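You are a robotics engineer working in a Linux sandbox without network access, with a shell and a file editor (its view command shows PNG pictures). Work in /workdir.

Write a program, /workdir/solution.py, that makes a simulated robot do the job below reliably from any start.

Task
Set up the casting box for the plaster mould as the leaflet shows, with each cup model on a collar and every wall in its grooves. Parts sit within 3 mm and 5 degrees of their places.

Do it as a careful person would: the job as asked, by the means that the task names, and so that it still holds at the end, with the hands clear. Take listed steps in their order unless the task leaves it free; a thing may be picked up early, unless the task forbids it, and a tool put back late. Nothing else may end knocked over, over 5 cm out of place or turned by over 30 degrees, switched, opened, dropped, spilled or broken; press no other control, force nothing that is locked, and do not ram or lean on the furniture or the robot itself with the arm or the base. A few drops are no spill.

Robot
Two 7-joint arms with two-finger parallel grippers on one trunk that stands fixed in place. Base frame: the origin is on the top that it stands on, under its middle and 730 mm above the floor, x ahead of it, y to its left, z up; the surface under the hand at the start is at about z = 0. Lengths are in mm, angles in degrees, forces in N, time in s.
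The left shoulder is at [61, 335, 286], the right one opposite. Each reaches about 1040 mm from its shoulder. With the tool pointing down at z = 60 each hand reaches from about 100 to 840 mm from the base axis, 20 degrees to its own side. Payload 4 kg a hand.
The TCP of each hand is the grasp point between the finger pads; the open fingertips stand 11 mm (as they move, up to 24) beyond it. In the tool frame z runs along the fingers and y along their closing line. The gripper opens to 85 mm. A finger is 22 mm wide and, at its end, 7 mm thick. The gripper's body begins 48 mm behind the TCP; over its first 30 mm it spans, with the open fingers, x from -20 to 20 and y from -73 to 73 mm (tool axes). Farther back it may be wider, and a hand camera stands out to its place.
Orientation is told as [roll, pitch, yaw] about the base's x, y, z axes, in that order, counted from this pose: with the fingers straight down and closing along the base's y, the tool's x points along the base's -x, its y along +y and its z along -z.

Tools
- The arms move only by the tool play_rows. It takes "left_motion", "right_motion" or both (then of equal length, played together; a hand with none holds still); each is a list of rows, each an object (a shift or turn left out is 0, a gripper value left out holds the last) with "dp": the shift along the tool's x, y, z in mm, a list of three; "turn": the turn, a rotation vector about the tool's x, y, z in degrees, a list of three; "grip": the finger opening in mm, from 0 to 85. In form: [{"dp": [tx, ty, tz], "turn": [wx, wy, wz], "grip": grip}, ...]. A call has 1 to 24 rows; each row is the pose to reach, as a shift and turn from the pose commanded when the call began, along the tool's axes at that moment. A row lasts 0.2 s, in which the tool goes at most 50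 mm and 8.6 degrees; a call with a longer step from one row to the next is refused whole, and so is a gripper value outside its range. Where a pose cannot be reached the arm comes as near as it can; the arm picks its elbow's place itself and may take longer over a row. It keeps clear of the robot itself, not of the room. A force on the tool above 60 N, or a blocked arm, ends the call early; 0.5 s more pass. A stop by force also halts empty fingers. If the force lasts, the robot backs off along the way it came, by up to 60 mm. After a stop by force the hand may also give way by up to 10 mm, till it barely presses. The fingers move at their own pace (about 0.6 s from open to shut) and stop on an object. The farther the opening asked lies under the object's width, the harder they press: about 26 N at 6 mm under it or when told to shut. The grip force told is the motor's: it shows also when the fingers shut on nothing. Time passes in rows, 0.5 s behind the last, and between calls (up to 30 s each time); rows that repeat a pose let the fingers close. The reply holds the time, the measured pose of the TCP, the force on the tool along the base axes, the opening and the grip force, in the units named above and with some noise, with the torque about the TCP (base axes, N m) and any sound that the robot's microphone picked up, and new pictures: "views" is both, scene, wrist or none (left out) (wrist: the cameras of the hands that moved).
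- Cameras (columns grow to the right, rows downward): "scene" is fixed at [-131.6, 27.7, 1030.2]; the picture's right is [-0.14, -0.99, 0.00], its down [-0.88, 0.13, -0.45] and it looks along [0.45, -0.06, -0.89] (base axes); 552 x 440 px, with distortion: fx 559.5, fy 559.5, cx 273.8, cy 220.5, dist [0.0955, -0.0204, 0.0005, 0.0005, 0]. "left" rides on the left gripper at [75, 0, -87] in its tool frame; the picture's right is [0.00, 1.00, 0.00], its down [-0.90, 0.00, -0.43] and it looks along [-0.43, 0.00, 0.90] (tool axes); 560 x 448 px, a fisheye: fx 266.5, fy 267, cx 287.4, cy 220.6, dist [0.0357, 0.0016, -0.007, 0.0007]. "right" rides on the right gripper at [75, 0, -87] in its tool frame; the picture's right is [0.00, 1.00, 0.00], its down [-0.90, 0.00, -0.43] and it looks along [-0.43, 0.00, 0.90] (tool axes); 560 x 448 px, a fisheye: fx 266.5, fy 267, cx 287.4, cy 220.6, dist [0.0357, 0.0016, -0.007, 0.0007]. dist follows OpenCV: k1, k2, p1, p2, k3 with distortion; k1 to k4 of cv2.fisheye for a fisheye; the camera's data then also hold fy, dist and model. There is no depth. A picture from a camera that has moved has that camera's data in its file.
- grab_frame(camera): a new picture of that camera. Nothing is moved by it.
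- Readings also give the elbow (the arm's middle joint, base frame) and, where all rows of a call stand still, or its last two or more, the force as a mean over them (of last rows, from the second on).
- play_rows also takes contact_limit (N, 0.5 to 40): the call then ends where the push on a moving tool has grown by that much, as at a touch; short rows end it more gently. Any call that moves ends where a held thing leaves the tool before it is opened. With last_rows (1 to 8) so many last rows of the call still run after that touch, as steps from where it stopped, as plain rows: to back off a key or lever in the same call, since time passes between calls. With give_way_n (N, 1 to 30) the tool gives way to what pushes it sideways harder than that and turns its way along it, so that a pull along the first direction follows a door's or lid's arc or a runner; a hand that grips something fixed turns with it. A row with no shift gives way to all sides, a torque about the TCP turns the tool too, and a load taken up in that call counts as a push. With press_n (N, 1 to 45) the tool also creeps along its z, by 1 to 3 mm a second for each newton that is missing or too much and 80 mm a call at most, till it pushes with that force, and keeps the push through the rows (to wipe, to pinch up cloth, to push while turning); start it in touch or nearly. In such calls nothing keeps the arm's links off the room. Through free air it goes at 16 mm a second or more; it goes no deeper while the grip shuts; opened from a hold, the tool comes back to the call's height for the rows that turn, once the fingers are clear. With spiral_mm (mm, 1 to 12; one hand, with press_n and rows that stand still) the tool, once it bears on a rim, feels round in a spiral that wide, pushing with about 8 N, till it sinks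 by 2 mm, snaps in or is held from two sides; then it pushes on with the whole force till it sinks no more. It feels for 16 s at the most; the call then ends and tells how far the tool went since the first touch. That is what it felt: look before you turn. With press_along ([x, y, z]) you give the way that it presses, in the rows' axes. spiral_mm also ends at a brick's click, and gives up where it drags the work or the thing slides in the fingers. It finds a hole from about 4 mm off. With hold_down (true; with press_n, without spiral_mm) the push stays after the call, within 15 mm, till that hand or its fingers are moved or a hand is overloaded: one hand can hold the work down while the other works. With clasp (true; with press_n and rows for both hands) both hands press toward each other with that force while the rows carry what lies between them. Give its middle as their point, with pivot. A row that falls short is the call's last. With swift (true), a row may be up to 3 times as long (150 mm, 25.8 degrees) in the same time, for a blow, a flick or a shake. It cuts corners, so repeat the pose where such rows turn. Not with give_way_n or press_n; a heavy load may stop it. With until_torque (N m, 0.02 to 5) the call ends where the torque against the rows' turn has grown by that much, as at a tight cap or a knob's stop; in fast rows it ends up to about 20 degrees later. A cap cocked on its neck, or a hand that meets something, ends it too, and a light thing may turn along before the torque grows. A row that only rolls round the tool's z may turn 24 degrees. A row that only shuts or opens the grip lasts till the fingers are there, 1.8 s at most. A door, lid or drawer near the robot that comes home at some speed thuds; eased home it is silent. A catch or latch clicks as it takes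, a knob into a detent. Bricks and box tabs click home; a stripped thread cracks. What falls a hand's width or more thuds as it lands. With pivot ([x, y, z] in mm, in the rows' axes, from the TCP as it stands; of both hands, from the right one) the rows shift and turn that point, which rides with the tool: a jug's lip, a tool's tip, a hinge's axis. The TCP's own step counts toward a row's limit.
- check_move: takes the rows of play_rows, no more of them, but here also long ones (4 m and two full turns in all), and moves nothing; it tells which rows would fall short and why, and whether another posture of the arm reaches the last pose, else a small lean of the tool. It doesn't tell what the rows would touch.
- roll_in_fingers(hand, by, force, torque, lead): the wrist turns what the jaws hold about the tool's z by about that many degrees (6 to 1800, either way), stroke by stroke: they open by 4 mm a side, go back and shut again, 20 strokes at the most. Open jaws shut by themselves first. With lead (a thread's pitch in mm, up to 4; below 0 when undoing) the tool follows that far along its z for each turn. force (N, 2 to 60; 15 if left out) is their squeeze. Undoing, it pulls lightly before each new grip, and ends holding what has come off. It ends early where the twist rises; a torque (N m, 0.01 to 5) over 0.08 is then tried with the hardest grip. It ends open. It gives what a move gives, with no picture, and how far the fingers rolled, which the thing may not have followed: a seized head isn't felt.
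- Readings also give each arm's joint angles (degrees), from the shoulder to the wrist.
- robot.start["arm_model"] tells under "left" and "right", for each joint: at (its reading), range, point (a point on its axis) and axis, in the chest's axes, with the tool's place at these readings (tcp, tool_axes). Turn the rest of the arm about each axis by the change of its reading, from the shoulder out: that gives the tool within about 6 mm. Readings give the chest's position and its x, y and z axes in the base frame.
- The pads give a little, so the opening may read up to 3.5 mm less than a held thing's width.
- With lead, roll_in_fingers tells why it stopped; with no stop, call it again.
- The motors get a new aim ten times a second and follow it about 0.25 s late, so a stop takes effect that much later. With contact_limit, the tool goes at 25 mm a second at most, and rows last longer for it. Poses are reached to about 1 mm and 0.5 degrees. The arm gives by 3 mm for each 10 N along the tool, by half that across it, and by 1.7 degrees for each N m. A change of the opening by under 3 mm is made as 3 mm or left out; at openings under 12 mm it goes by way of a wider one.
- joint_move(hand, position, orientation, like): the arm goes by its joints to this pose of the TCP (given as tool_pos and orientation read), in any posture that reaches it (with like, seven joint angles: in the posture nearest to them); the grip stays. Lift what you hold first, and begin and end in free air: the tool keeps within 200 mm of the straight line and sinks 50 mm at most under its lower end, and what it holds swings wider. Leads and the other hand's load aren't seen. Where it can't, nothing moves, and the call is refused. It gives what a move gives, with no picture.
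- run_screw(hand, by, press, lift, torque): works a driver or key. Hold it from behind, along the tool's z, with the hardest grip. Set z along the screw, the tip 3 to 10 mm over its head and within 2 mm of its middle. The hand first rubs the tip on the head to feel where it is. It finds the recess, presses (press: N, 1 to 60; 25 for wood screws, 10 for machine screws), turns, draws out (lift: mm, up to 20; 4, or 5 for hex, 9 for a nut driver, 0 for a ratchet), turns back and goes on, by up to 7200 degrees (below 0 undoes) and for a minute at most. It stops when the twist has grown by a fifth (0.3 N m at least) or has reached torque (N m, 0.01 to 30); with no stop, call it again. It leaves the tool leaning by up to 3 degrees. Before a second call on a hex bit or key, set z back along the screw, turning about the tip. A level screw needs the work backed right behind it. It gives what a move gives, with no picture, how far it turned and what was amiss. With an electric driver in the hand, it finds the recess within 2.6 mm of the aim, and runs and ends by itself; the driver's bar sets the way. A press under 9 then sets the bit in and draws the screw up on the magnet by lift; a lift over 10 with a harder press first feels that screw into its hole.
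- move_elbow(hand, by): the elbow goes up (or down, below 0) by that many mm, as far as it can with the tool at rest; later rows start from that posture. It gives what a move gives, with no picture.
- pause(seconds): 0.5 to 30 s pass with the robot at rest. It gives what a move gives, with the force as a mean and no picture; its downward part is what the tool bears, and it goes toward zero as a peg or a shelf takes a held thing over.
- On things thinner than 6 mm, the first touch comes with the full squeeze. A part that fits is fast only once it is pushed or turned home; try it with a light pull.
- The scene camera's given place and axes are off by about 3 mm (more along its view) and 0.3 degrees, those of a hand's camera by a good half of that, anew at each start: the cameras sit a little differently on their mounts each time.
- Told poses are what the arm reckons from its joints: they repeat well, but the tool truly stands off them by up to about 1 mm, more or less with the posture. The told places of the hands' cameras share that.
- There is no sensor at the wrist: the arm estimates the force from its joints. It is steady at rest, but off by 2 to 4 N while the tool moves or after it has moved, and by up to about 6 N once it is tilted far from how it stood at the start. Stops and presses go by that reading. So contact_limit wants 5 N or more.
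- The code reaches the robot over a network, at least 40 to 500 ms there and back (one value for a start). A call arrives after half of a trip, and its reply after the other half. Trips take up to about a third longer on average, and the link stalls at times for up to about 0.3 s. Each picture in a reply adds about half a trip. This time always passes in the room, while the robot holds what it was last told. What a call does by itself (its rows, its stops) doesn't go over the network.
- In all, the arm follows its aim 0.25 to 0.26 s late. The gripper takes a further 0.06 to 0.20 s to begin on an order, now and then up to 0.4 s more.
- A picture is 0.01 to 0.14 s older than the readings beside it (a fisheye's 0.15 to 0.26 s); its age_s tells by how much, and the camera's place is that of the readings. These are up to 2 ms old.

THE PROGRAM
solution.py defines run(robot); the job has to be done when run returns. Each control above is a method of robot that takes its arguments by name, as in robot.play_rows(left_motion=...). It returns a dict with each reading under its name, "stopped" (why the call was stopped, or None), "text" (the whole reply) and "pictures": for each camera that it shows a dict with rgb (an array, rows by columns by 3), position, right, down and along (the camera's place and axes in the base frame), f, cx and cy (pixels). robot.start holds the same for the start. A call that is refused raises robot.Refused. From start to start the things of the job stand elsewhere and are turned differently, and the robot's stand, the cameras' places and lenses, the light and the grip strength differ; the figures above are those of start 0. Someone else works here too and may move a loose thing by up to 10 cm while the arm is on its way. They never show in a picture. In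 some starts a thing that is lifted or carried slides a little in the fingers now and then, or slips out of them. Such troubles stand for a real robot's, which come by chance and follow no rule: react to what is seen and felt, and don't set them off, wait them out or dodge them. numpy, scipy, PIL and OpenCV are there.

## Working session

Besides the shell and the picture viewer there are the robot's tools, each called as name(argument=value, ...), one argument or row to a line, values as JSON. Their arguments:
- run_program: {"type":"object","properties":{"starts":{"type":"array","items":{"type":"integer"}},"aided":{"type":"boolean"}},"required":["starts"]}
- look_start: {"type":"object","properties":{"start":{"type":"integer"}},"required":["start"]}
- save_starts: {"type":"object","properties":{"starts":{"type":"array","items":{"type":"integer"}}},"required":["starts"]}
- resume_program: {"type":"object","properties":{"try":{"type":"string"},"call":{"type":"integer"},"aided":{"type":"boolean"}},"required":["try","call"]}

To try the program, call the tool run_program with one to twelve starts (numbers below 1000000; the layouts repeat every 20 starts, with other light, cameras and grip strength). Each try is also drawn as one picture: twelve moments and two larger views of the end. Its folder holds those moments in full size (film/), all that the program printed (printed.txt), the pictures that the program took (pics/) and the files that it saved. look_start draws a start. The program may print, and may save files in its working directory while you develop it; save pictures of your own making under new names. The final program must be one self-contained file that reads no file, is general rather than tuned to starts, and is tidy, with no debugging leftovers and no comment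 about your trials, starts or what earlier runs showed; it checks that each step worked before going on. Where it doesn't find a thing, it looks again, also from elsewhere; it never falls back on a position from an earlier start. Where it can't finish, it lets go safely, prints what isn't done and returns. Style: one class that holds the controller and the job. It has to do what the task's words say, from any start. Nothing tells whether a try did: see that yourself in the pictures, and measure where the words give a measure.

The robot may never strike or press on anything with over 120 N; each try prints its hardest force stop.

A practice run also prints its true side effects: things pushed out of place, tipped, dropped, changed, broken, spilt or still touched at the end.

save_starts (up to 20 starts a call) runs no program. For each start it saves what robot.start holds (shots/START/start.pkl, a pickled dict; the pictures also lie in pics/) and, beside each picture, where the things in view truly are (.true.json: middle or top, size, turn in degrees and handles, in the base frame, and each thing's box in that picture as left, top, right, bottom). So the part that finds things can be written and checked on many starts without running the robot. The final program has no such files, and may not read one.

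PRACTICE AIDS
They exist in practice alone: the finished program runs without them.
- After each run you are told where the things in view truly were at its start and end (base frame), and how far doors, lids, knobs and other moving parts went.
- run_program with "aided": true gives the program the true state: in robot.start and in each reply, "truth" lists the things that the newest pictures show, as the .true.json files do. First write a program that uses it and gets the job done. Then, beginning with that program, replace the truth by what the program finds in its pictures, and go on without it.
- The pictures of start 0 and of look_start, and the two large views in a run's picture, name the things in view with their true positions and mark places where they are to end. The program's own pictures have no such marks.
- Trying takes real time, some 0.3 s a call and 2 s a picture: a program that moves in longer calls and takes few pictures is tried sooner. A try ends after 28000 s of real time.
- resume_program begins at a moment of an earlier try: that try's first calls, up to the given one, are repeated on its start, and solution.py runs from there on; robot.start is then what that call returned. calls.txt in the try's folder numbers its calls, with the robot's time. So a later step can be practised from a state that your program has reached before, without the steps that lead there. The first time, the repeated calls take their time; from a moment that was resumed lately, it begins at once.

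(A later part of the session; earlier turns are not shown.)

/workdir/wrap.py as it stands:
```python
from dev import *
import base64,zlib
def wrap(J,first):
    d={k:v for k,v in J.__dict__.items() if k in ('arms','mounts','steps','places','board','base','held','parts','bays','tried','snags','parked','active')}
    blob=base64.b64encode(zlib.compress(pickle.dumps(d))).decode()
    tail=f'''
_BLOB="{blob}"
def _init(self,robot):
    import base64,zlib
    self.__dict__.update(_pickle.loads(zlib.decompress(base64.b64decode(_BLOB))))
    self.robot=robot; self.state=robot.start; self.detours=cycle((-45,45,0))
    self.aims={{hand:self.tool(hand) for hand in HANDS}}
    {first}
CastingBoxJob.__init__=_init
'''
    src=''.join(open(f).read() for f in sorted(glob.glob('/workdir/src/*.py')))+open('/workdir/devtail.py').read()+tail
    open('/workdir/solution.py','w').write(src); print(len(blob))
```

```bash
cd /workdir && ls && cat probe_edge.py && cat final.py | head -60
```

```text
add346.py
cache
cache_short.pkl
cam.py
contacts.pkl
dev.py
devtail.py
dims.py
ed.py
fallen.py
final.py
final_candidate_1.py
final_candidate_2.py
final_candidate_3.py
final_candidate_4.py
final_candidate_5.py
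held.pkl
heldset.py
jm.py
jms.pkl
kin.py
lastpics.py
lg.py
m241.pkl
measure.py
mk.sh
mkp.sh
mkr337.py
mkr346.py
mkr350.py
mkr355.py
mks.sh
mv.py
o1.txt
o2.txt
off.py
pic.py
pics
probe_drop.py
probe_edge.py
probe_stray.py
probe_topple.py
probe_wall.py
replay.py
runs
sheet.py
shots
show.py
showlog.py
sim.py
solution.py
src
src_bak_016
src_bak_023
src_bak_026
src_bak_029
src_bak_031
src_bak_037
src_bak_041
src_bak_049
src_bak_054
src_bak_057
start0
state241.pkl
state337.pkl
state350.pkl
state355.pkl
strays.py
t1.py
t10.py
t11.py
t12.py
t13.py
t14.py
t15.py
t16.py
t17.py
t18.py
t19.py
t2.py
t20.py
t21.py
t22.py
t23.py
t24.py
t25.py
t26.py
t27.py
t28.py
t29.py
t3.py
t30.py
t31.py
t32.py
t33.py
t34.py
t35.py
t36.py
t37.py
t38.py
t4.py
t40.py
t41.py
t42.py
t43.py
t44.py
t45.py
t46.py
t47.py
t5.py
t50.py
t51.py
t52.py
t53.py
t54.pkl
t54.py
t55.py
t56.py
t57.py
t58.py
t59.py
t6.py
t60.py
t61.py
t62.py
t63.py
t64.py
t65.py
t66.py
t67.py
t68.py
t69.py
t7.py
t70.py
t71.py
t72.py
t73.py
t73_grooved.pkl
t73_plain.pkl
t74.py
t75.py
t75_0.pkl
t75_1.pkl
t76.py
t77.py
t78.py
t79.py
t8.py
t80.py
t9.py
view
walls.pkl
wallset.py
wallset2.py
wl.py
wrap.py
from dev import *
from wrap import wrap
import types
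J=types.SimpleNamespace(**pickle.load(open('state355.pkl','rb')))
wrap(J,'pass')
open('solution.py','a').write('''
def _probe(job):
    job.attempt(job.recover)
    stray=Record(kind="post",pose=shift(245,-42,45)@turn(z=-109)@turn(y=100),seat=None)
    job.bays.append((stray.pose,SHAPES["post"].solids[0]))
    tests=0
    for i in range(12):
        bars=job.loose(job.steps[5])
        print("All bars",[(p.pose[:3,3].round().tolist(),round(tilt_of(p.pose))) for p in bars])
        if not bars: break
        part=min(bars,key=lambda p:p.pose[1,3])
        if has_fallen(part.pose):
            job.attempt(job.regrip,[part]); job.attempt(job.recover); tests+=1
            print("All bars after",[(p.pose[:3,3].round().tolist(),round(tilt_of(p.pose))) for p in job.loose(job.steps[5])])
            if tests==3: break
            continue
        roll,h=[(55,45),(58,45),(55,40),(60,50)][i%4]
        stands=[make_place("tie bar",inverse(job.base)@shift(350,-270,12+h)@turn(z=yaw)@turn(x=r),0,(0,180)) for yaw in (0,90) for r in (roll,-roll)]
        plan=job.plan([part],stands)
        if not plan: continue
        try:
            job.pick(plan)
            _,st,hd=job.best_seat(plan.hand,"tie bar",job.held,stands)
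            goal=job.base@st.seat@turn(z=hd)@inverse(job.held.grip)
            job.travel(plan.hand,job.raised(goal,job.body(plan.hand)),[goal]); job.slide(plan.hand,goal)
            job.held=None
            job.slide(plan.hand,goal,grip=28); job.slide(plan.hand,goal@shift(z=-60),50)
            job.search([np.array([350,-270,12.])])
        except (RuntimeError,job.robot.Refused) as e:
            print("Setback",e); job.attempt(job.recover)
CastingBoxJob.run=_probe
''')
"""Builds the final solution.py from src/*.py, without the development lines, and checks it."""
import ast, glob, re, sys, tokenize, io, collections
text = "".join(open(p).read() for p in sorted(glob.glob('/workdir/src/*.py')))
lines = [l for l in text.split("\n") if not re.match(r"\s*(NOTE|DEBUG)\(", l)]
text = "\n".join(lines)
text = re.sub(r"\n+(# -{20,} [^\n]*\n)", lambda m: "\n\n\n" + m.group(1), text)
tree = ast.parse(text)
assert "DEBUG" not in text and "NOTE" not in text
for i, l in enumerate(text.split("\n"), 1):
    if len(l) > 120 or l != l.rstrip(): print("long/trailing", i, len(l))
names = collections.Counter(t.string for t in tokenize.generate_tokens(io.StringIO(text).readline) if t.type == tokenize.NAME)
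print("used once:", [n for n, c in names.items() if c == 1 and (re.search(rf"^(def |class )?{n}\b", text, re.M) or f"def {n}(" in text)])
for f in ast.walk(tree):
    if isinstance(f, ast.FunctionDef):
        stored = {n.id for n in ast.walk(f) if isinstance(n, ast.Name) and isinstance(n.ctx, ast.Store)} | {a.arg for a in f.args.args}
        loaded = {n.id for n in ast.walk(f) if isinstance(n, ast.Name) and isinstance(n.ctx, ast.Load)}
        if stored - loaded - {"_", "self"}: print("unused in", f.name, stored - loaded - {"_", "self"})
open(sys.argv[1] if len(sys.argv) > 1 else '/workdir/solution.py', 'w').write(text)
print(len(text.split("\n")), "lines")
```

```bash
cd /workdir && cat src/g_job.py
```

```text
# ---------------------------------------------------------------- the job

SAFE_HEIGHT = 152.0
STANDOFF = 60.0
HOVER = 18.0
STEEPEST = 75.0
UNSEEN_SLIDE = 25.0
PLAINLY_BETTER = {"long wall": 0.25, "short wall": 0.15}
DIPS = ((-3, 4, 14), (-3, -3, 14), (3, -3, 14), (3, -4, 0))
OTHER = {"left": "right", "right": "left"}
LOOKOUTS = (("left", 280, 20, 90), ("left", 320, 250, 90), ("left", 320, 380, -90), ("left", 300, 130, -90),
            ("right", 280, 40, -90), ("right", 300, -170, -90), ("right", 300, -380, -90), ("right", 300, -380, 90),
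            ("right", 300, -100, 90))
MOST_SETBACKS = 8
SWIVELS = (0, 20, -20, 40, -40, 60, -60)


class CastingBoxJob:
    """Drives the two arms through the leaflet's steps. A RuntimeError stands for a step that has to be done anew."""

    def __init__(self, robot):
        self.robot = robot
        self.state = robot.start
        self.arms = {hand: make_arm(robot.start, hand) for hand in HANDS}
        self.aims = {hand: self.tool(hand) for hand in HANDS}
        self.mounts = {hand: inverse(self.tool(hand)) @ told_camera(robot.start["pictures"][hand]) for hand in HANDS}
        self.steps = make_places()
        self.places = [place for step in self.steps for place in step]
        self.board = self.base = self.held = None
        self.parts, self.bays, self.tried, self.snags, self.parked = [], [], [], [], set()
        self.active, self.detours = HANDS[0], cycle((-45, 45, 0))

    # ------------------------------------------------------------ readings

    def tool(self, hand):
        pose = shift(*self.state[f"{hand}_tool_pos"])
        pose[:3, :3] = Rotation.from_euler("xyz", self.state[f"{hand}_orientation"], degrees=True).as_matrix()
        return pose @ TOOL_DOWN

    def opening(self, hand):
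        return float(np.clip(self.state[f"{hand}_grip_width"], 0, 86))

    def angles(self, hand):
        return np.array(self.state[f"{hand}_joint angles"], float)

    def view(self, hand):
        return make_view(self.state["pictures"][hand], self.tool(hand), self.opening(hand), self.mounts[hand])

    def is_holding(self, hand, width):
        return -3.5 < self.opening(hand) - width < 2.0

    # ------------------------------------------------------------ what stands in the way

    def room(self):
        frame, furniture = shift(*self.board[:2, 3]), (SHELF, *BRACKETS, *UPRIGHTS, SIDE_WALL, LEAFLET)
        return [(frame, body) for body in furniture] + [(np.eye(4), body) for body in MAST]

    def feet(self):
        return [(shift(*arm.points[0, :2]), body) for arm in self.arms.values() for body in ARM_FOOT]

    def fixtures(self):
        return self.room() + self.feet()

    def things(self, without=None):
        return [solid for part in self.parts if part is not without for solid in solids_of(part.kind, part.pose)]

    def blockers(self, without=None):
        return self.things(without) + solids_of("base", self.base)

    def body(self, hand):
        """Points on the hand and on what it holds, as low as that may droop, in the tool frame."""
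        points, held = hand_shape(round(self.opening(hand))).skin, self.held
        if held and held.hand == hand:
            points = np.vstack([points, carry(held.grip @ shift(z=-held.droop), SHAPES[held.kind].skin)])
        return points

    # ------------------------------------------------------------ moves

    def play(self, hand, poses, grip=None, look=False, **options):
        """Plays rows through poses on a line, and tells whether all were played. Only a contact limit may end them."""
        start, goal = self.aims[hand], poses[-1]
        rows = [row_of(start, pose) for pose in poses + [goal] * look]
        if grip is not None:
            rows[0]["grip"] = float(np.clip(grip, 0, 85))
        self.state = self.robot.play_rows(**{f"{hand}_motion": rows}, views="wrist" if look else "none", **options)
        if self.state["stopped"] and "contact_limit" in options:
            way, gone = (goal - start)[:3, 3], (self.tool(hand) - start)[:3, 3]
            self.aims[hand] = between(start, goal, np.clip(gone @ way / (way @ way), 0, 1))
            self.check_hold(hand)
            return False
        self.check_arrival(hand, goal)
        return True

    def has_lost(self, hand):
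        return self.held is not None and self.held.hand == hand and not self.is_holding(hand, self.held.width)

    def check_hold(self, hand):
        if self.has_lost(hand):
            kind, self.held = self.held.kind, None
            raise RuntimeError(f"the {kind} has slipped out of the fingers")

    def check_arrival(self, hand, goal):
        short = self.state["stopped"] or np.linalg.norm((self.tool(hand) - goal)[:3, 3]) > 6
        self.aims[hand] = self.tool(hand) if short else goal
        self.check_hold(hand)
        if short:
            raise RuntimeError(f"the {hand} hand fell short: {self.state['stopped'] or 'its way is barred'}")

    def slide(self, hand, goal, pace=30.0, **options):
        """Moves the hand straight to the goal, by about so many mm a row."""
        step = step_between(self.aims[hand], goal)
        count = int(min(22, max(np.linalg.norm(step[:3]) / pace, np.linalg.norm(step[3:]) / 5.0))) + 1
        return self.play(hand, [between(self.aims[hand], goal, (row + 1) / count) for row in range(count)], **options)

    def look(self, hand):
        self.slide(hand, self.aims[hand], look=True)
        return self.view(hand)

    def glance(self, hand):
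        self.state = {**self.state, "pictures": self.robot.grab_frame(camera=hand)["pictures"]}
        return self.view(hand)

    def raised(self, pose, points):
        """The pose, lifted as far as is needed for the points that ride on it to clear everything on the table."""
        return shift(z=max(0.0, SAFE_HEIGHT - carry(pose, points)[:, 2].min())) @ pose

    def rise(self, hand):
        """Lifts the hand above everything on the table, or as far as the arm keeps clear of the room."""
        arm, start, room = self.arms[hand], self.aims[hand], self.room()
        least = link_clearances(arm, self.angles(hand), room).min(initial=6)
        for climb in np.arange((self.raised(start, self.body(hand)) - start)[2, 3], 3, -4):
            angles = reach(arm, shift(z=climb) @ start, self.angles(hand), list(range(7)))
            if angles is None or link_clearances(arm, angles, room).min() >= least:
                self.slide(hand, shift(z=climb) @ start)
                break

    def postures(self, hand, path):
        """The joint angles along a path of slides, with the least swivel that keeps the arm off the room; or None."""
        arm, room = self.arms[hand], self.room()
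        for swivel in SWIVELS:
            angles = elbow_up(arm, path[0], swivel)
            if angles is None and swivel == 0:
                break
            if angles is not None and (passed := follow(arm, angles, path, room)):
                return passed
        return None

    def rehearse(self, hand, path, opening):
        """Makes sure that the robot would not keep the hand from sliding along a path."""
        rows = [{**row_of(self.aims[hand], pose), "grip": opening} for pose in path]
        if "fall short" in self.robot.check_move(**{f"{hand}_motion": rows})["text"]:
            raise RuntimeError(f"the way of the {hand} hand is barred")

    def swing(self, hand, pose, angles):
        orientation = Rotation.from_matrix((pose @ TOOL_DOWN)[:3, :3]).as_euler("xyz", degrees=True)
        self.state = self.robot.joint_move(hand=hand, position=pose[:3, 3].tolist(), orientation=orientation.tolist(),
                                           like=angles.tolist())

    def travel(self, hand, goal, onward=()):
        """Takes the hand by its joints to a pose above everything on the table, from which it can slide onward.

        An arm that meets something goes back, and keeps away from that posture from then on.
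        """
        self.rise(hand)
        arm, body, idle = self.arms[hand], self.body(hand)[::3], [(self.tool(OTHER[hand]), IDLE_HAND)]
        room, fixtures = self.room() + idle, self.fixtures() + idle

        def margins(angles):
            points = carry(forward(arm, angles)[0], body)
            return np.r_[points[:, 2].min() - (SAFE_HEIGHT - 10), 650 - np.abs(points[:, 1]).max(),
                         self.board[0, 3] + 260 - points[:, 0].max(), clearances(points, fixtures, 15) - 12,
                         link_clearances(arm, angles, room) - 7, angles - arm.limits[:, 0] - 3,
                         arm.limits[:, 1] - angles - 3,
                         [np.abs(angles - snag)[:4].max() - 12 for other, snag in self.snags if other == hand]]

        goals = [shift(z=-sag) @ goal for sag in (0, 8, 16, 24)]
        goal = next((goal for goal in goals if self.postures(hand, [goal, *onward])), goal)
        ends = self.postures(hand, [goal, *onward])
        way = ends and route(self.angles(hand), ends[0], margins)
        if not way:
            raise RuntimeError(f"the {hand} hand finds no clear way")
        if self.held:
            way = [angles for leg in zip([self.angles(hand), *way], way) for angles in loaded_legs(arm, *leg, room)]
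        self.parked.discard(hand)
        for angles, pose in zip(way, [forward(arm, angles)[0] for angles in way[:-1]] + [goal]):
            before = self.tool(hand), self.angles(hand)
            try:
                self.swing(hand, pose, angles)
            except self.robot.Refused:
                self.snags.append((hand, (before[1] + angles) / 2))
                raise
            if self.state["stopped"] and not self.has_lost(hand):
                self.snags.append((hand, self.angles(hand)))
                self.swing(hand, *before)
            self.check_arrival(hand, pose)

    def park(self, hand):
        if hand not in self.parked:
            self.travel(hand, tool_pose(290, SIDES[hand] * 520, 190, SIDES[hand] * 100))
            self.parked.add(hand)

    def take_turn(self, hand):
        """Gets the other hand out of this one's way."""
        self.park(OTHER[hand])
        self.active = hand

    def look_from(self, hand, x, y, yaw, height=200):
        """A picture by an open hand that points down."""
        self.take_turn(hand)
        if self.opening(hand) < 80:
            self.rise(hand)
            self.slide(hand, self.aims[hand], grip=85)
        poses = [tool_pose(x, y, height, yaw + extra) for extra in (0, 25, -25)]
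        self.travel(hand, next((pose for pose in poses if self.postures(hand, [pose])), poses[0]))
        return self.look(hand)

    def look_at(self, point, yaw=90):
        """A picture from above a point, by the hand that works there."""
        hand = self.active if abs(point[1]) < 150 else HANDS[int(point[1] < 0)]
        x, y = np.clip(point[:2], (270, -520), (self.board[0, 3] + 20, 520))
        return self.look_from(hand, x, y, yaw, 180)

    # ------------------------------------------------------------ keeping track of the parts

    def set_base(self, pose):
        self.base = pose
        for part in self.parts:
            if part.seat is not None:
                part.pose = pose @ part.seat

    def track_base(self, views, hidden=()):
        """Fits the base, with all that is seated on it, to pictures, and tells whether it is there; None if hidden."""
        loose = [solid for part in self.loose(self.places) for solid in solids_of(part.kind, part.pose)]
        sights = [sight(view, loose + list(hidden)) for view in views]
        found = fit(assembly(self.parts), self.base, sights, (3, 3, 1, 0.5, 0.5, 2), (4, 4, 0, 0, 0, 2))
        DEBUG("base", step_between(self.base, found.pose), round(found.support, 2), found.count)
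        if found.count < 80:
            return None
        if found.support > CONVINCING:
            self.set_base(found.pose)
        return bool(found.support > CONVINCING)

    def loose(self, places):
        """The loose parts that belong in one of the places."""
        kinds = [place.kind for place in places]
        return [part for part in self.parts if part.seat is None and part.kind in kinds]

    def seated(self, kind):
        return [part for part in self.parts if part.seat is not None and part.kind == kind]

    def missing(self):
        """How many parts of each kind are yet to be found."""
        return Counter(place.kind for place in self.places) - Counter(part.kind for part in self.parts)

    def refit(self, part, views, search=6):
        """Fits a loose part anew near its last pose; None where the views don't show that place."""
        return identify(part.kind, stances(part.kind, part.pose, self.board), views, self.blockers(part), search)

    def forget(self, part):
        self.parts = [other for other in self.parts if other is not part]
        for place in self.places:
            place.part = None if place.part is part else place.part

    def unseat(self, part):
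        self.forget(part)
        self.parts.append(Record(kind=part.kind, pose=part.pose, seat=None))

    def take_in(self, views):
        """Adds the missing parts that the views show best, and tells whether there were any.

        Once the hands have been at work, a part may also have strayed; a plain stand wins if it fits nearly as well.
        """
        def taken(kind):
            return self.blockers() + self.feet() + self.bays * ("wall" not in kind)

        known, fits, vacant = len(self.parts), [], vacant_cells(self.board, self.things() + self.feet() + self.bays)
        for kind, count in self.missing().items():
            fits += [(found.support, kind, found) for found in discover(kind, count, views, self.board, taken(kind))]
            if self.tried and "wall" not in kind:
                fits += [(found.support - 0.05, kind, found)
                         for found in discover_stray(kind, views, self.board, taken(kind), vacant)]
        for _, kind, found in sorted(fits, key=lambda entry: -entry[0]):
            if kind in self.missing() and clearances(carry(found.pose, SHAPES[kind].core), taken(kind), 1).min() > 0:
                DEBUG("found", kind, found.pose[:3, 3], round(tilt_of(found.pose)), round(found.support, 2))
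                self.parts.append(Record(kind=kind, pose=found.pose, seat=None))
                self.bays += [(found.pose, HOLDER_BAY)] * ("wall" in kind)
        return len(self.parts) > known

    def update(self, views):
        """Checks the base and the loose parts against new pictures, and searches these for what is missing."""
        near = [view for view, _, _ in sights_of("base", self.base, views, [])]
        if near and self.track_base(near) is False:
            for found in discover("base", 1, views, self.board, [])[:1]:
                self.set_base(found.pose @ turn(z=180 * (found.pose[:3, 0] @ self.base[:3, 0] < 0)))
        for part in self.loose(self.places):
            found = self.refit(part, views)
            if found and found.support < CONVINCING:
                DEBUG("gone", part.kind, part.pose[:3, 3], round(found.support, 2), found.count)
< truncated lines 301-463 >
....kind
        if is_wall:
            held.grip = held.gripped
        guesses = product((0, 10, 20, 30, -10), ((2, 0.5, 4, 0.1, 0.5, 0.1), (3, 1, 6, 3, 5, 0.1)))
        fits = [fit(SHAPES[held.kind], held.grip @ shift(z=-slid), sights, spread, (3, 0, 6, 0, 0, 0), held.pads)
                for slid, spread in guesses]
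        near = fit(SHAPES[held.kind], held.grip, sights, TIGHTLY, np.zeros(6), held.pads) if is_wall else fits[0]
        far = max(fits, key=lambda found: found.support)
        found = far if far.support > near.support + PLAINLY_BETTER.get(held.kind, 0.1) else near
        DEBUG("held", step_between(held.grip @ held.pads, found.pose @ held.pads), round(near.support, 2), round(far.support, 2))
        if found.support > CONVINCING and (found is far or not is_wall):
            held.grip = squared(found.pose, held.gripped) if is_wall else found.pose

    def height_over(self, seat):
        return step_between(seat, self.tool(self.held.hand) @ self.held.grip)[2]

    def thread(self, mouth):
        """Dips the held wall into the mouths of its grooves, one end after the other, and tells whether that went well.

        Each of the dips tells how far out and how high the first end is, and how far the second end rises above it.
        """
        held, hand = self.held, self.held.hand
        length = np.ptp(SHAPES[held.kind].edges[:, 0])
        for end in (1, -1):
            path = [mouth @ shift(end * (length / 2 + out), 0, high) @ turn(y=end * np.degrees(rise / length)) @
                    shift(-end * length / 2) @ inverse(held.grip) for out, high, rise in DIPS]
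            if (clearances(carry(path[0], self.body(hand)), self.fixtures(), 10).min() > 8 and
                    follow(self.arms[hand], self.angles(hand), path, self.room())):
                return all(self.slide(hand, pose, 3, contact_limit=8) for pose in path)
        return False

    def lower(self, seat, entry):
        """Lowers the held part along the axis of a seat, and tells whether it got there.

        Where a chamfer pushes the hand aside, the way down goes on from there. A wall that rides on a post is hardly
        felt: it tips between the pads until it jams halfway down.
        """
        held, is_wall = self.held, "wall" in self.held.kind
        self.slide(held.hand, seat @ shift(z=entry + 12) @ inverse(held.grip), 3)
        height = entry - 5 if is_wall and self.thread(seat @ shift(z=entry)) else entry + 4
        start = seat @ shift(z=height) @ inverse(held.grip)
        self.slide(held.hand, start, 3)
        for _ in range(3):
            drops = [*np.arange(1.5, min(7.5, height), 1.5),
                     *np.linspace(min(7.5, height), height + 1.5, int(min(17, height / 2.5)) + 2)]
            self.play(held.hand, [shift(*-drop * seat[:3, 2]) @ start for drop in drops], contact_limit=8)
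            DEBUG("lower", step_between(seat, self.tool(held.hand) @ held.grip), self.state["stopped"], self.state[f"{held.hand}_wrist_force"])
            if not 2.0 < self.height_over(seat) < min(height, entry) - 1.0:
                break
            start, height = shift(*(self.tool(held.hand) - start)[:3, 3]) @ start, self.height_over(seat)
        if is_wall and UNSEEN_SLIDE < self.height_over(seat) < entry - 9:
            held.droop = self.height_over(seat)
            raise RuntimeError(f"the {held.kind} has tipped in the fingers")
        if self.height_over(seat) > 2.0 and not is_wall:
            self.track_held(self.look(held.hand))
        return self.height_over(seat) < (UNSEEN_SLIDE if is_wall else 2.5)

    def insert(self, places):
        """Sets the held part into the best of the places."""
        held = self.held
        hand = held.hand
        NOTE("carry " + held.kind)
        self.track_held(self.look(hand))
        _, place, heading = self.best_seat(hand, held.kind, held, places)
        if place is None:
            raise RuntimeError(f"the {held.kind} can't be set in as it is held")

        def seat():
            return self.base @ seat_of(place) @ turn(z=heading)

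        def hover():
            return seat() @ shift(z=place.entry + HOVER) @ inverse(held.grip)

        onward = self.stations(seat() @ inverse(held.grip), self.opening(hand) + 10, self.body(hand))[2::-1]
        self.travel(hand, self.raised(hover(), self.body(hand)), onward)
        self.rehearse(hand, onward, self.opening(hand))
        self.track_held(self.look(hand))
        aside = 0.0
        for steps in (0, 1, -1, 2, -2):
            NOTE("hover " + held.kind)
            self.slide(hand, hover(), look=True)
            view = self.view(hand)
            self.track_held(view)
            hidden = solids_of(held.kind, view.tool @ held.grip)
            if not self.track_base([view], hidden):
                raise RuntimeError("the base is not where it was")
            for post in place.posts:
                self.inspect(post, [(view, self.base)], hidden)
            NOTE("lower " + held.kind)
            if self.lower(seat() @ shift(*steps * aside * held.pads[:3, 0]), place.entry):
                return self.release(place, heading)
            tipped = step_between(seat() @ held.pads, self.tool(hand) @ held.grip @ held.pads)[4]
            aside = aside or np.copysign(2.5 if "wall" in held.kind else 1.0, tipped)
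            climb = place.entry + HOVER - self.height_over(seat())
            self.slide(hand, shift(*climb * seat()[:3, 2]) @ self.aims[hand], 8)
        raise RuntimeError(f"the {held.kind} doesn't go home")

    def let_go(self):
        """Opens the fingers, and draws the hand back from the part that it has set down."""
        held, hand = self.held, self.held.hand
        part, self.held = Record(kind=held.kind, pose=self.tool(hand) @ held.grip, seat=None), None
        self.parts.append(part)
        self.slide(hand, self.aims[hand], grip=held.width + 10)
        self.slide(hand, self.aims[hand] @ shift(z=-STANDOFF), 15)
        return part

    def release(self, place, heading):
        """Lets go of a part that has gone home, and looks whether it sits in its place."""
        NOTE("release " + place.kind)
        hand, part = self.held.hand, self.let_go()
        place.part, part.seat = part, seat_of(place) @ turn(z=heading)
        part.pose = self.base @ part.seat
        self.slide(hand, self.aims[hand], grip=85, look=True)
        view = self.view(hand)
        if not self.track_base([view]) or self.inspect(place, [(view, self.base)]) != "home":
            self.check_box()

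    def put_back(self):
        """Sets the held part down on its origin, where it has to be found anew."""
        NOTE("put back")
        hand, goal = self.held.hand, self.held.origin @ inverse(self.held.grip)
        above = shift(z=35 + self.held.droop) @ goal
        if np.linalg.norm((goal - self.aims[hand])[:2, 3]) > 10 or self.aims[hand][2, 3] > above[2, 3]:
            self.travel(hand, self.raised(goal, self.body(hand)), [goal])
            self.slide(hand, above)
        for _ in range(3):
            self.slide(hand, shift(z=-3) @ goal, 2.5, contact_limit=8)
            if self.tool(hand)[2, 3] < goal[2, 3] + 5:
                break
        self.forget(self.let_go())

    def set_down(self):
        """Lowers the held part where it is, until it bears on something, and lets go of it."""
        hand = self.held.hand
        lowest = carry(self.aims[hand], self.body(hand))[:, 2].min()
        self.slide(hand, shift(z=-lowest) @ self.aims[hand], 4, contact_limit=8)
        self.let_go()

    def regrip(self, parts):
        """Picks up one of these parts, which can't be set in from where they lie, to be put back on a clear spot."""
        kind = parts[0].kind
        for stands in stands_for(kind, self.board, self.base, self.blockers() + self.bays):
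            if plan := self.plan([part for part in parts if part.kind == kind], stands):
                self.pick(plan)
                self.track_held(self.look(plan.hand))
                _, stand, heading = self.best_seat(plan.hand, kind, self.held, stands)
                if stand:
                    self.held.origin = self.base @ stand.seat @ turn(z=heading)
                raise RuntimeError(f"the {kind} has to be gripped anew")
        for part in parts:
            self.forget(part)
        raise RuntimeError(f"no {kind} is to be had")

    def inspect(self, place, looks, hidden=()):
        """What (view, pose of the base) pairs show of a place: that it is hidden, empty, or its part askew or home."""
        sights = [sight(view, self.blockers(place.part) + list(hidden), base) for view, base in looks]
        found = fit(SHAPES[place.kind], place.seat, sights, (2, 2, 1, 0.5, 0.5, 2),
                    (2, 2, 12 * (len(looks) > 1), 0, 0, 0))
        DEBUG("seat", place.kind, step_between(place.seat, found.pose), round(found.support, 2), found.count)
        if found.count < 40:
            return "hidden"
        if found.support < DOUBTFUL or not (place.part or found.support > CONVINCING and
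                                            has_tint(place.kind, found.pose, sights)):
            return "empty"
        place.seen = found.pose
        return "home" if is_home(place, found.pose) else "askew"

    def look_over(self, yaw):
        """A picture of the box, and the pose of the base in it."""
        view = self.look_at(self.base[:3, 3], yaw)
        if not self.track_base([view]):
            raise RuntimeError("the base is not where it was")
        return view, self.base

    def check_box(self):
        """Takes note of which parts are in their places, seen from two sides, or from four where one seems amiss.

        Posts that lean in a closed box are held apart by a short wall, so one of these is to be set in anew.
        """
        NOTE("check")
        looks, filled = [self.look_over(yaw) for yaw in (90, -90)], [place for place in self.places if place.part]
        amiss = [place for place in filled if self.inspect(place, looks) in ("empty", "askew")]
        if amiss:
            DEBUG("WRONG?", [place.kind for place in amiss])
            looks += [self.look_over(yaw) for yaw in (55, -55)]
        for place in self.open_places() + amiss:
            if place.part or place.kind in self.missing():
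                state = self.inspect(place, looks)
                if state == "home" and not place.part:
                    place.part = Record(kind=place.kind, pose=self.base @ place.seat, seat=place.seat)
                    self.parts.append(place.part)
                elif state in ("empty", "askew") and place.part:
                    DEBUG("WRONG", place.kind, state)
                    if place.kind == "post" and self.seated("short wall") and not self.seated("tie bar"):
                        return self.unseat(self.seated("short wall")[0])
                    self.forget(place.part)
                if state == "askew":
                    self.parts.append(Record(kind=place.kind, pose=self.base @ place.seen, seat=None))

    # ------------------------------------------------------------ the whole job

    def undone(self):
        """The kinds of the parts that are not in their places."""
        return [place.kind for place in self.places if place.part is None]

    def open_places(self):
        """The open places of the first step that isn't done."""
        return next(filter(None, ([place for place in step if place.part is None] for step in self.steps)), [])

    def next_places(self):
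        """The places to choose from. Posts go in from the side where the board bears the base."""
        places = self.open_places()
        if places[0].kind == "post":
            return [min(places, key=lambda place: board_edge(self.board, (self.base @ place.seat)[:2, 3])[0])]
        return places

    def next_parts(self, places):
        """The parts to choose from. One that lies on the base is in the way of the others."""
        parts, base = self.loose(places), solids_of("base", self.base @ shift(z=BASE.top))[:1]
        if not parts:
            raise RuntimeError(f"no {places[0].kind} is to be seen")
        return [part for part in parts if clearances(carry(part.pose, SHAPES[part.kind].skin), base, 1) < 0] or parts

    def build(self):
        """Sets in the parts that are left, step by step."""
        if self.base is None:
            self.survey()
        while step := self.open_places():
            before, places = len(self.undone()), self.next_places()
            parts = self.next_parts(places)
            plan = self.plan([part for part in parts if not has_fallen(part.pose)], places)
            if plan is None:
                self.regrip(parts)
            DEBUG(plan.part.kind, plan.hand, plan.part.pose[:3, 3], plan.way.style, round(180 - tilt_of(plan.part.pose @ plan.way.tool)), "cost", round(plan.cost), self.state["time"])
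            self.pick(plan)
            self.insert(places)
            if all(place.part for place in step):
                self.check_box()
            if len(self.undone()) >= before:
                raise RuntimeError("a part doesn't sit right")

    def free_hand(self):
        """Puts back what the hand holds, or else draws the empty hand back from where it works."""
        if self.held:
            self.put_back()
        elif self.aims[self.active][2, 3] < SAFE_HEIGHT:
            self.attempt(self.slide, self.active, self.aims[self.active] @ shift(z=-30), 10)

    def recover(self):
        """Frees the hand, and looks anew at where it was."""
        NOTE("recover")
        spots = [self.held.origin[:3, 3]] if self.held else []
        spots.append(self.aims[self.active][:3, 3])
        self.free_hand()
        if self.base is not None:
            self.search(spots)
        elif self.board is None:
            for hand in HANDS:
                self.slide(hand, shift(x=-15) @ self.aims[hand] @ turn(z=15))

    def attempt(self, action, *arguments):
        try:
            action(*arguments)
            return True
        except (RuntimeError, self.robot.Refused) as error:
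            print(f"Setback: {error}.")
            return False

    def run(self):
        """Builds the box, taking it up again after each setback, and ends with the hands empty and clear."""
        setbacks, done = Counter(), self.attempt(self.build)
        while not done and max(setbacks.values(), default=0) < MOST_SETBACKS:
            setbacks[len(self.undone())] += 1
            done = self.attempt(self.recover) and self.attempt(self.build)
        if not self.attempt(self.free_hand) and self.held:
            self.attempt(self.set_down)
        for hand in HANDS * (self.board is not None):
            self.attempt(self.park, hand)
        left = ", ".join(self.undone()) or "the last check"
        print("All parts are in their places." if done else f"Not done: {left}.")


def run(robot):
    CastingBoxJob(robot).run()
```

```bash
cd /workdir && sed -n 298,466p src/g_job.py
```

```text
            found = self.refit(part, views)
            if found and found.support < CONVINCING:
                DEBUG("gone", part.kind, part.pose[:3, 3], round(found.support, 2), found.count)
                self.forget(part)
            elif found:
                part.pose = found.pose
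        while self.take_in(views):
            pass

    def survey(self):
        """Calibrates the cameras, and finds the board, the base and the parts."""
        NOTE("survey")
        self.board = find_board([self.glance(hand) for hand in HANDS])
        views = [self.look_from(*lookout) for lookout in LOOKOUTS]
        by_camera = [[view for view in views if view.mount is self.mounts[hand]] for hand in HANDS]
        for own in by_camera:
            locate_camera(own)
        self.board = find_board(views)
        bases = discover("base", 1, views, self.board, [])
        if not bases:
            raise RuntimeError("the base is not to be seen")
        for own in by_camera:
            aim_camera(own, bases[0].pose)
        self.base = stained_end_first(bases[0].pose, views)
        self.board = fit(SHAPES["board"], self.board, [sight(view, self.blockers()) for view in views],
                         (5, 5, 0.1, 0.02, 0.02, 1), (4, 4, 0, 0, 0, 0)).pose
        DEBUG("board", self.board[:3, 3], yaw_of(self.board), "base", self.base[:3, 3], yaw_of(self.base))
        self.update(views)
        if self.missing():
            self.search([self.base[:3, 3]])

    def search(self, spots):
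        """Looks at spots from two sides. While a part is missing, it looks at the box and from new lookouts, too."""
        NOTE("search")
        views = [self.look_at(spot, yaw) for spot in spots for yaw in (90, -90)]
        self.update(views)
        if self.missing() or not self.open_places():
            self.check_box()
        aside = next(self.detours)
        for hand, x, y, yaw in sorted(LOOKOUTS, key=lambda lookout: np.linalg.norm(lookout[1:3] - spots[0][:2])):
            if self.missing():
                views.append(self.look_from(hand, x, y + aside, yaw))
                self.update(views)

    # ------------------------------------------------------------ planning

    def stations(self, pose, opening, load):
        """The poses that the hand passes on its way down to this one, empty, and up again with its load."""
        skin, standoff = hand_shape(round(opening)).skin, pose @ shift(z=-STANDOFF)
        return [self.raised(standoff, skin), standoff, pose, self.raised(pose, np.vstack([skin, load]))]

    def effort(self, hand, pose, opening, load, limit, picking):
        """What speaks against picking up or setting down a load at this pose; infinite beyond the limit."""
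        skin = hand_shape(round(opening)).skin
        _, standoff, _, lifted = stations = self.stations(pose, opening, load)
        ground = [(np.eye(4), TABLE), (self.board, BOARD_AND_MARGIN)]
        if tilt_of(pose @ TOOL_DOWN) > STEEPEST or clearances(carry(pose, skin), ground, 2).min() < 1.5:
            return np.inf
        obstacles, gaps = self.blockers() + self.bays + self.fixtures(), 14.0
        for passed in (pose, between(pose, standoff, 0.3), standoff, between(pose, lifted, 0.2),
                       between(pose, lifted, 0.5), lifted):
            gaps = np.minimum(gaps, clearances(carry(passed, skin), obstacles, 14))
            if gaps.min() < 1.5 or 1.5 * (14 - gaps).sum() > limit:
                return np.inf
        postures = self.postures(hand, stations if picking else stations[::-1])
        if not postures:
            return np.inf
        strain = max(0.4 * max(0, abs(angles[6]) - 130) + 2 * max(0, angles[3] - 134) + 0.3 * abs(angles[2]) +
                     max(0, 40 - angles[3]) for angles in postures)
        repeats = sum(hand == other and (np.abs(step_between(pose, tried)) < 20).all() for other, tried in self.tried)
        return 1.5 * (14 - gaps).sum() + strain + 15 * repeats

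    def best_seat(self, hand, kind, hold, places):
        """The least effort, the place and the heading for a part that is held with this grip and width."""
        best, load = (np.inf, None, None), carry(hold.grip, SHAPES[kind].skin)
        for place in places:
            for heading in place.headings:
                if place.kind == kind and best[0] > 2:
                    pose = self.base @ seat_of(place) @ turn(z=heading) @ inverse(hold.grip)
                    effort = self.effort(hand, pose, hold.width + 10, load, best[0], False)
                    best = (effort, place, heading) if effort < best[0] else best
        return best

    def plan(self, parts, places):
        """Chooses one of the parts for these places, the hand and the grasp; None if none will do."""
        options = [(reluctance(hand, part, way) + 10 * (hand in self.parked), part, hand, way) for part in parts
                   for way in GRASPS[part.kind] for hand in HANDS]
        best, seats = Record(cost=np.inf), {}
        for cost, part, hand, way in sorted(options, key=lambda option: option[0]):
            key = (part.kind, hand, way.style)
            if cost + seats.get(key, 0) < best.cost - 3:
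                cost += self.effort(hand, part.pose @ way.tool, way.width + 16,
                                    carry(way.grip, SHAPES[part.kind].skin), best.cost - cost, True)
                if cost < best.cost - 3:
                    if key not in seats:
                        seats[key] = self.best_seat(hand, part.kind, way, places)[0]
                    if cost + seats[key] < best.cost:
                        best = Record(cost=cost + seats[key], part=part, hand=hand, way=way)
        return best if best.cost < np.inf else None

    # ------------------------------------------------------------ one part

    def check_surroundings(self, view, spot):
        """Makes sure that the loose parts round a spot still stand where they did."""
        for part in self.loose(self.places):
            if np.linalg.norm(part.pose[:3, 3] - spot) < 220:
                found = self.refit(part, [view], 3)
                if found and found.count > 60 and found.support < DOUBTFUL:
                    DEBUG("other", part.kind, part.pose[:3, 3], round(found.support, 2), found.count)
                    raise RuntimeError(f"a {part.kind} is not where it was")

    def check_part(self, part, views):
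        """Fits the part to the newest picture and then to all of them, and makes sure that it hasn't moved."""
        before = part.pose
        for some, search in ((views[-1:], 8), (views, 3)):
            found = self.refit(part, some, search)
            DEBUG("part", *([step_between(part.pose, found.pose), round(found.support, 2), found.count] if found else []))
            if found and found.support > DOUBTFUL:
                part.pose = aligned(part.kind, found.pose, before)
            elif found or some is views:
                self.forget(part)
                raise RuntimeError(f"the {part.kind} is not where it was")
        step = step_between(before, part.pose)
        if np.linalg.norm(step[:3]) > 6 or np.linalg.norm(step[3:]) > 8:
            raise RuntimeError(f"the {part.kind} has moved")

    def pick(self, plan):
        """Closes in on a part, fitting it anew on the way, grips it and lifts it."""
        hand, part, grasp, width = plan.hand, plan.part, plan.way.tool, plan.way.width
        NOTE("approach " + part.kind)
        self.take_turn(hand)
        self.tried.append((hand, part.pose @ grasp))
        above, *onward = self.stations(part.pose @ grasp, width + 16, carry(plan.way.grip, SHAPES[part.kind].skin))
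        self.travel(hand, above, onward)
        self.rehearse(hand, onward, width + 16)
        views = [self.look(hand)]
        self.check_surroundings(views[0], part.pose[:3, 3])
        self.slide(hand, part.pose @ grasp @ shift(z=-STANDOFF), grip=width + 16, look=True)
        views.append(self.view(hand))
        self.check_part(part, views)
        self.slide(hand, part.pose @ grasp @ shift(z=5 - STANDOFF), 3)
        if not self.slide(hand, part.pose @ grasp, 5, contact_limit=10, look=True):
            raise RuntimeError(f"the fingers met something at the {part.kind}")
        views.append(self.view(hand))
        self.check_part(part, views)
        if np.linalg.norm(step_between(self.tool(hand), part.pose @ grasp)[:3]) > 1.5:
            self.slide(hand, part.pose @ grasp, 3)
        grip = squared(inverse(self.tool(hand)) @ part.pose, plan.way.grip)
        NOTE("grip " + part.kind)
        self.slide(hand, self.aims[hand], grip=width - 12)
        DEBUG("grip", step_between(inverse(grasp), grip), self.opening(hand))
        self.forget(part)
        if not self.is_holding(hand, width):
            self.slide(hand, self.aims[hand], grip=width + 16)
            raise RuntimeError(f"the fingers missed the {part.kind}")
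        self.held = Record(kind=part.kind, hand=hand, grip=grip, gripped=grip, pads=plan.way.pads, width=width,
                           origin=part.pose, droop=0.0)
        self.slide(hand, shift(z=25) @ self.aims[hand], 8)
        self.rise(hand)

    def track_held(self, view):
        """Fits the held part to the picture, since it may slide and tip between the pads.

        A wall shows its edge alone, so it counts as sitting as it was gripped unless this picture plainly denies that.
        """
        held, sights, is_wall = self.held, [sight(view, self.blockers(), view.tool)], "wall" in self.held.kind
        if is_wall:
            held.grip = held.gripped
        guesses = product((0, 10, 20, 30, -10), ((2, 0.5, 4, 0.1, 0.5, 0.1), (3, 1, 6, 3, 5, 0.1)))
```

```bash
cd /workdir && ls runs | tail -8 && ls runs/060_start355 && sed -n 425,440p runs/060_start355/calls.txt | cut -c1-220 && tail -40 runs/060_start355/printed.txt | cut -c1-200; cat mkr355.py; cat wrap.py
```

```text
057_start358
057_start359
057_start360
057_start361
057_start362
059_start355
060_start355
061_start355
calls.txt
film
film.png
log.pkl
log.txt
pics
printed.txt
solution.py
425 1228.5 s play_rows
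426 1229.7 s play_rows
427 1231.1 s play_rows
428 1232.7 s play_rows
429 1233.8 s play_rows
430 1235.9 s joint_move
431 1238.3 s joint_move
432 1239.6 s play_rows
433 1249.9 s joint_move
434 1251.1 s play_rows
435 1283.4 s joint_move
436 1285.5 s joint_move
437 1287.9 s joint_move
438 1288.2 s check_move
439 1289.4 s play_rows
440 1291.3 s play_rows
4 search: All bars [([415.0, -6.0, 11.0], 0), ([418.0, 174.0, 12.0], 0)]
26 search: All bars [([418.0, 174.0, 12.0], 0), ([350.0, -270.0, 12.0], 0)]
49 search: All bars [([418.0, 174.0, 12.0], 0), ([350.0, -246.0, 23.0], 90)]
61 grip tie bar: the tie bar has to be gripped anew.
89 search: All bars after [([418.0, 174.0, 12.0], 0), ([340.0, -120.0, 26.0], 88)]
89 search: All bars [([418.0, 174.0, 12.0], 0), ([340.0, -120.0, 26.0], 88)]
89 search: no tie bar is to be had.
93 search: All bars after [([418.0, 174.0, 12.0], 0), ([340.0, -119.0, 24.0], 88)]
real 341 cpu 186 calls 94 pics 22
from dev import *
from wrap import wrap
import types
J=types.SimpleNamespace(**pickle.load(open('state355.pkl','rb')))
wrap(J,'self.attempt(self.recover)')
from dev import *
import base64,zlib
def wrap(J,first):
    d={k:v for k,v in J.__dict__.items() if k in ('arms','mounts','steps','places','board','base','held','parts','bays','tried','snags','parked','active')}
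    blob=base64.b64encode(zlib.compress(pickle.dumps(d))).decode()
    tail=f'''
_BLOB="{blob}"
def _init(self,robot):
    import base64,zlib
    self.__dict__.update(_pickle.loads(zlib.decompress(base64.b64decode(_BLOB))))
    self.robot=robot; self.state=robot.start; self.detours=cycle((-45,45,0))
    self.aims={{hand:self.tool(hand) for hand in HANDS}}
    {first}
CastingBoxJob.__init__=_init
'''
    src=''.join(open(f).read() for f in sorted(glob.glob('/workdir/src/*.py')))+open('/workdir/devtail.py').read()+tail
    open('/workdir/solution.py','w').write(src); print(len(blob))
```

```bash
cd /workdir && cat t80.py && time python t80.py 2>&1 | tail -30; grep -n "def stands_for" -A32 src/f_plan.py
```

```text
from dev import *
import types,time
st=pickle.load(open('shots/355/start.pkl','rb'))
J=S.CastingBoxJob(types.SimpleNamespace(start=st,Refused=Exception)); J.__dict__.update(pickle.load(open('state355.pkl','rb')))
J.parts=[p for p in J.parts if p.seat is not None]
other=S.Record(kind='tie bar',pose=at(418,174,12,98),seat=None)
stray=S.shift(245,-42,45)@S.turn(z=-109)@S.turn(y=100)
for fake in (1,):
  for x,y,yaw in ((346,-120,90),(350,-252,90),(415,-5,90),(350,-252,0),(400,-100,40)):
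    bar=S.Record(kind='tie bar',pose=at(x,y,12,yaw)@S.SHAPES['tie bar'].fallen.pose,seat=None)
    keep=J.parts; J.parts=keep+[other,bar]; bays=J.bays; J.bays=bays+[(stray,S.SHAPES['post'].solids[0])]*fake
    stands=list(S.stands_for('tie bar',J.board,J.base,J.blockers()+J.bays))[1]
    t=time.time(); plan=J.plan([bar],stands)
    out=plan and (round(plan.cost),plan.hand,plan.way.style)
    if plan:
        e,s,h=J.best_seat(plan.hand,'tie bar',plan.way,stands); T=J.base@s.seat@S.turn(z=h); tool=T@S.inverse(plan.way.grip)
        out+=(T[:3,3].round(),tool[:3,2],round(S.carry(T,S.SHAPES['tie bar'].skin)[:,2].min(),1),[round(S.carry(tool,S.hand_shape(o).skin)[:,2].min(),1) for o in (13,23)])
    print(fake,x,y,yaw,len(stands),round(time.time()-t),str(out).replace('np.float64','').replace('array',''),flush=True)
    J.parts=keep; J.bays=bays
1 346 -120 90 50 10 (37, 'right', (13, 0, 0, 0), ([ 234., -240.,   31.]), ([-0.71, -0.  , -0.71]), (13.6), [(17.5), (14.2)])
1 350 -252 90 60 9 (42, 'right', (13, 0, -15, 180), ([ 274., -160.,   31.]), ([-0.71, -0.  , -0.71]), (13.6), [(17.5), (14.2)])
1 415 -5 90 94 5 (16, 'left', (13, 0, 0, 0), ([ 377., -240.,   22.]), ([ 0.71,  0.  , -0.71]), (13.6), [(17.5), (14.2)])
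1 350 -252 0 60 4 (37, 'right', (13, 0, 0, 180), ([ 274., -160.,   31.]), ([-0.71, -0.  , -0.71]), (13.6), [(17.5), (14.2)])
1 400 -100 40 68 9 (37, 'right', (13, 0, 0, 180), ([ 234., -240.,   31.]), ([-0.71, -0.  , -0.71]), (13.6), [(17.5), (14.2)])
64:def stands_for(kind, board, base, blockers):
65-    """Places on clear spots of the board: first those to stand a part up, then those to lay it down handier.
66-
67-    A bar that stood on its edge is set down aslant, so that it sinks onto its face.
68-    """
69-    form = SHAPES[kind]
70-    slants, room = [np.eye(4)], form.solids[0].radius + 12
71-    if kind == "tie bar":
72-        slants, room = [shift(z=6.2) @ turn(x=slant) for slant in (45, -45)], 45
73-    if "wall" not in kind:
74-        yield [make_place(kind, inverse(base) @ spot, 0, range(0, 360, 45))
75-               for spot in clear_spots(board, blockers, max(45, form.skin[:, 0].max() + 12))]
76-    if form.fallen:
77-        poses = [spot @ turn(z=yaw) @ slant @ form.fallen.pose
78-                 for spot, yaw, slant in product(clear_spots(board, blockers, room), (90, -90), slants)]
79-        yield [make_place(kind, inverse(base) @ pose, 0, range(0, 360, form.period or 15))
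80-               for pose in poses if clearances(carry(pose, form.skin), blockers, 9).min() > 8]
81-
82-
83-def seat_of(place):
84-    """A place's seat on the base, moved along with the tops of its posts as they were last seen to stand."""
85-    if not place.posts:
86-        return place.seat
87-    top = (0, 0, POST.height)
88-    due, seen = (np.array([carry(inverse(place.seat) @ pose, top) for pose in poses]) for poses in
89-                 ([post.seat for post in place.posts], [post.seen for post in place.posts]))
90-    x, y, _ = (seen - due).mean(axis=0)
91-    return place.seat @ shift(x, y) @ turn(z=np.degrees(np.diff(seen[:, 1] - due[:, 1])[0] / np.diff(due[:, 0])[0]))
92-
93-
94-def is_home(place, seat):
95-    """Whether a part's seat on the base is its place. Sockets, grooves and pins leave it no room to turn there."""
96-    relative, middle = inverse(place.seat) @ seat, SHAPES[place.kind].middle
real	0m37.898s
user	0m37.752s
sys	0m0.148s
```

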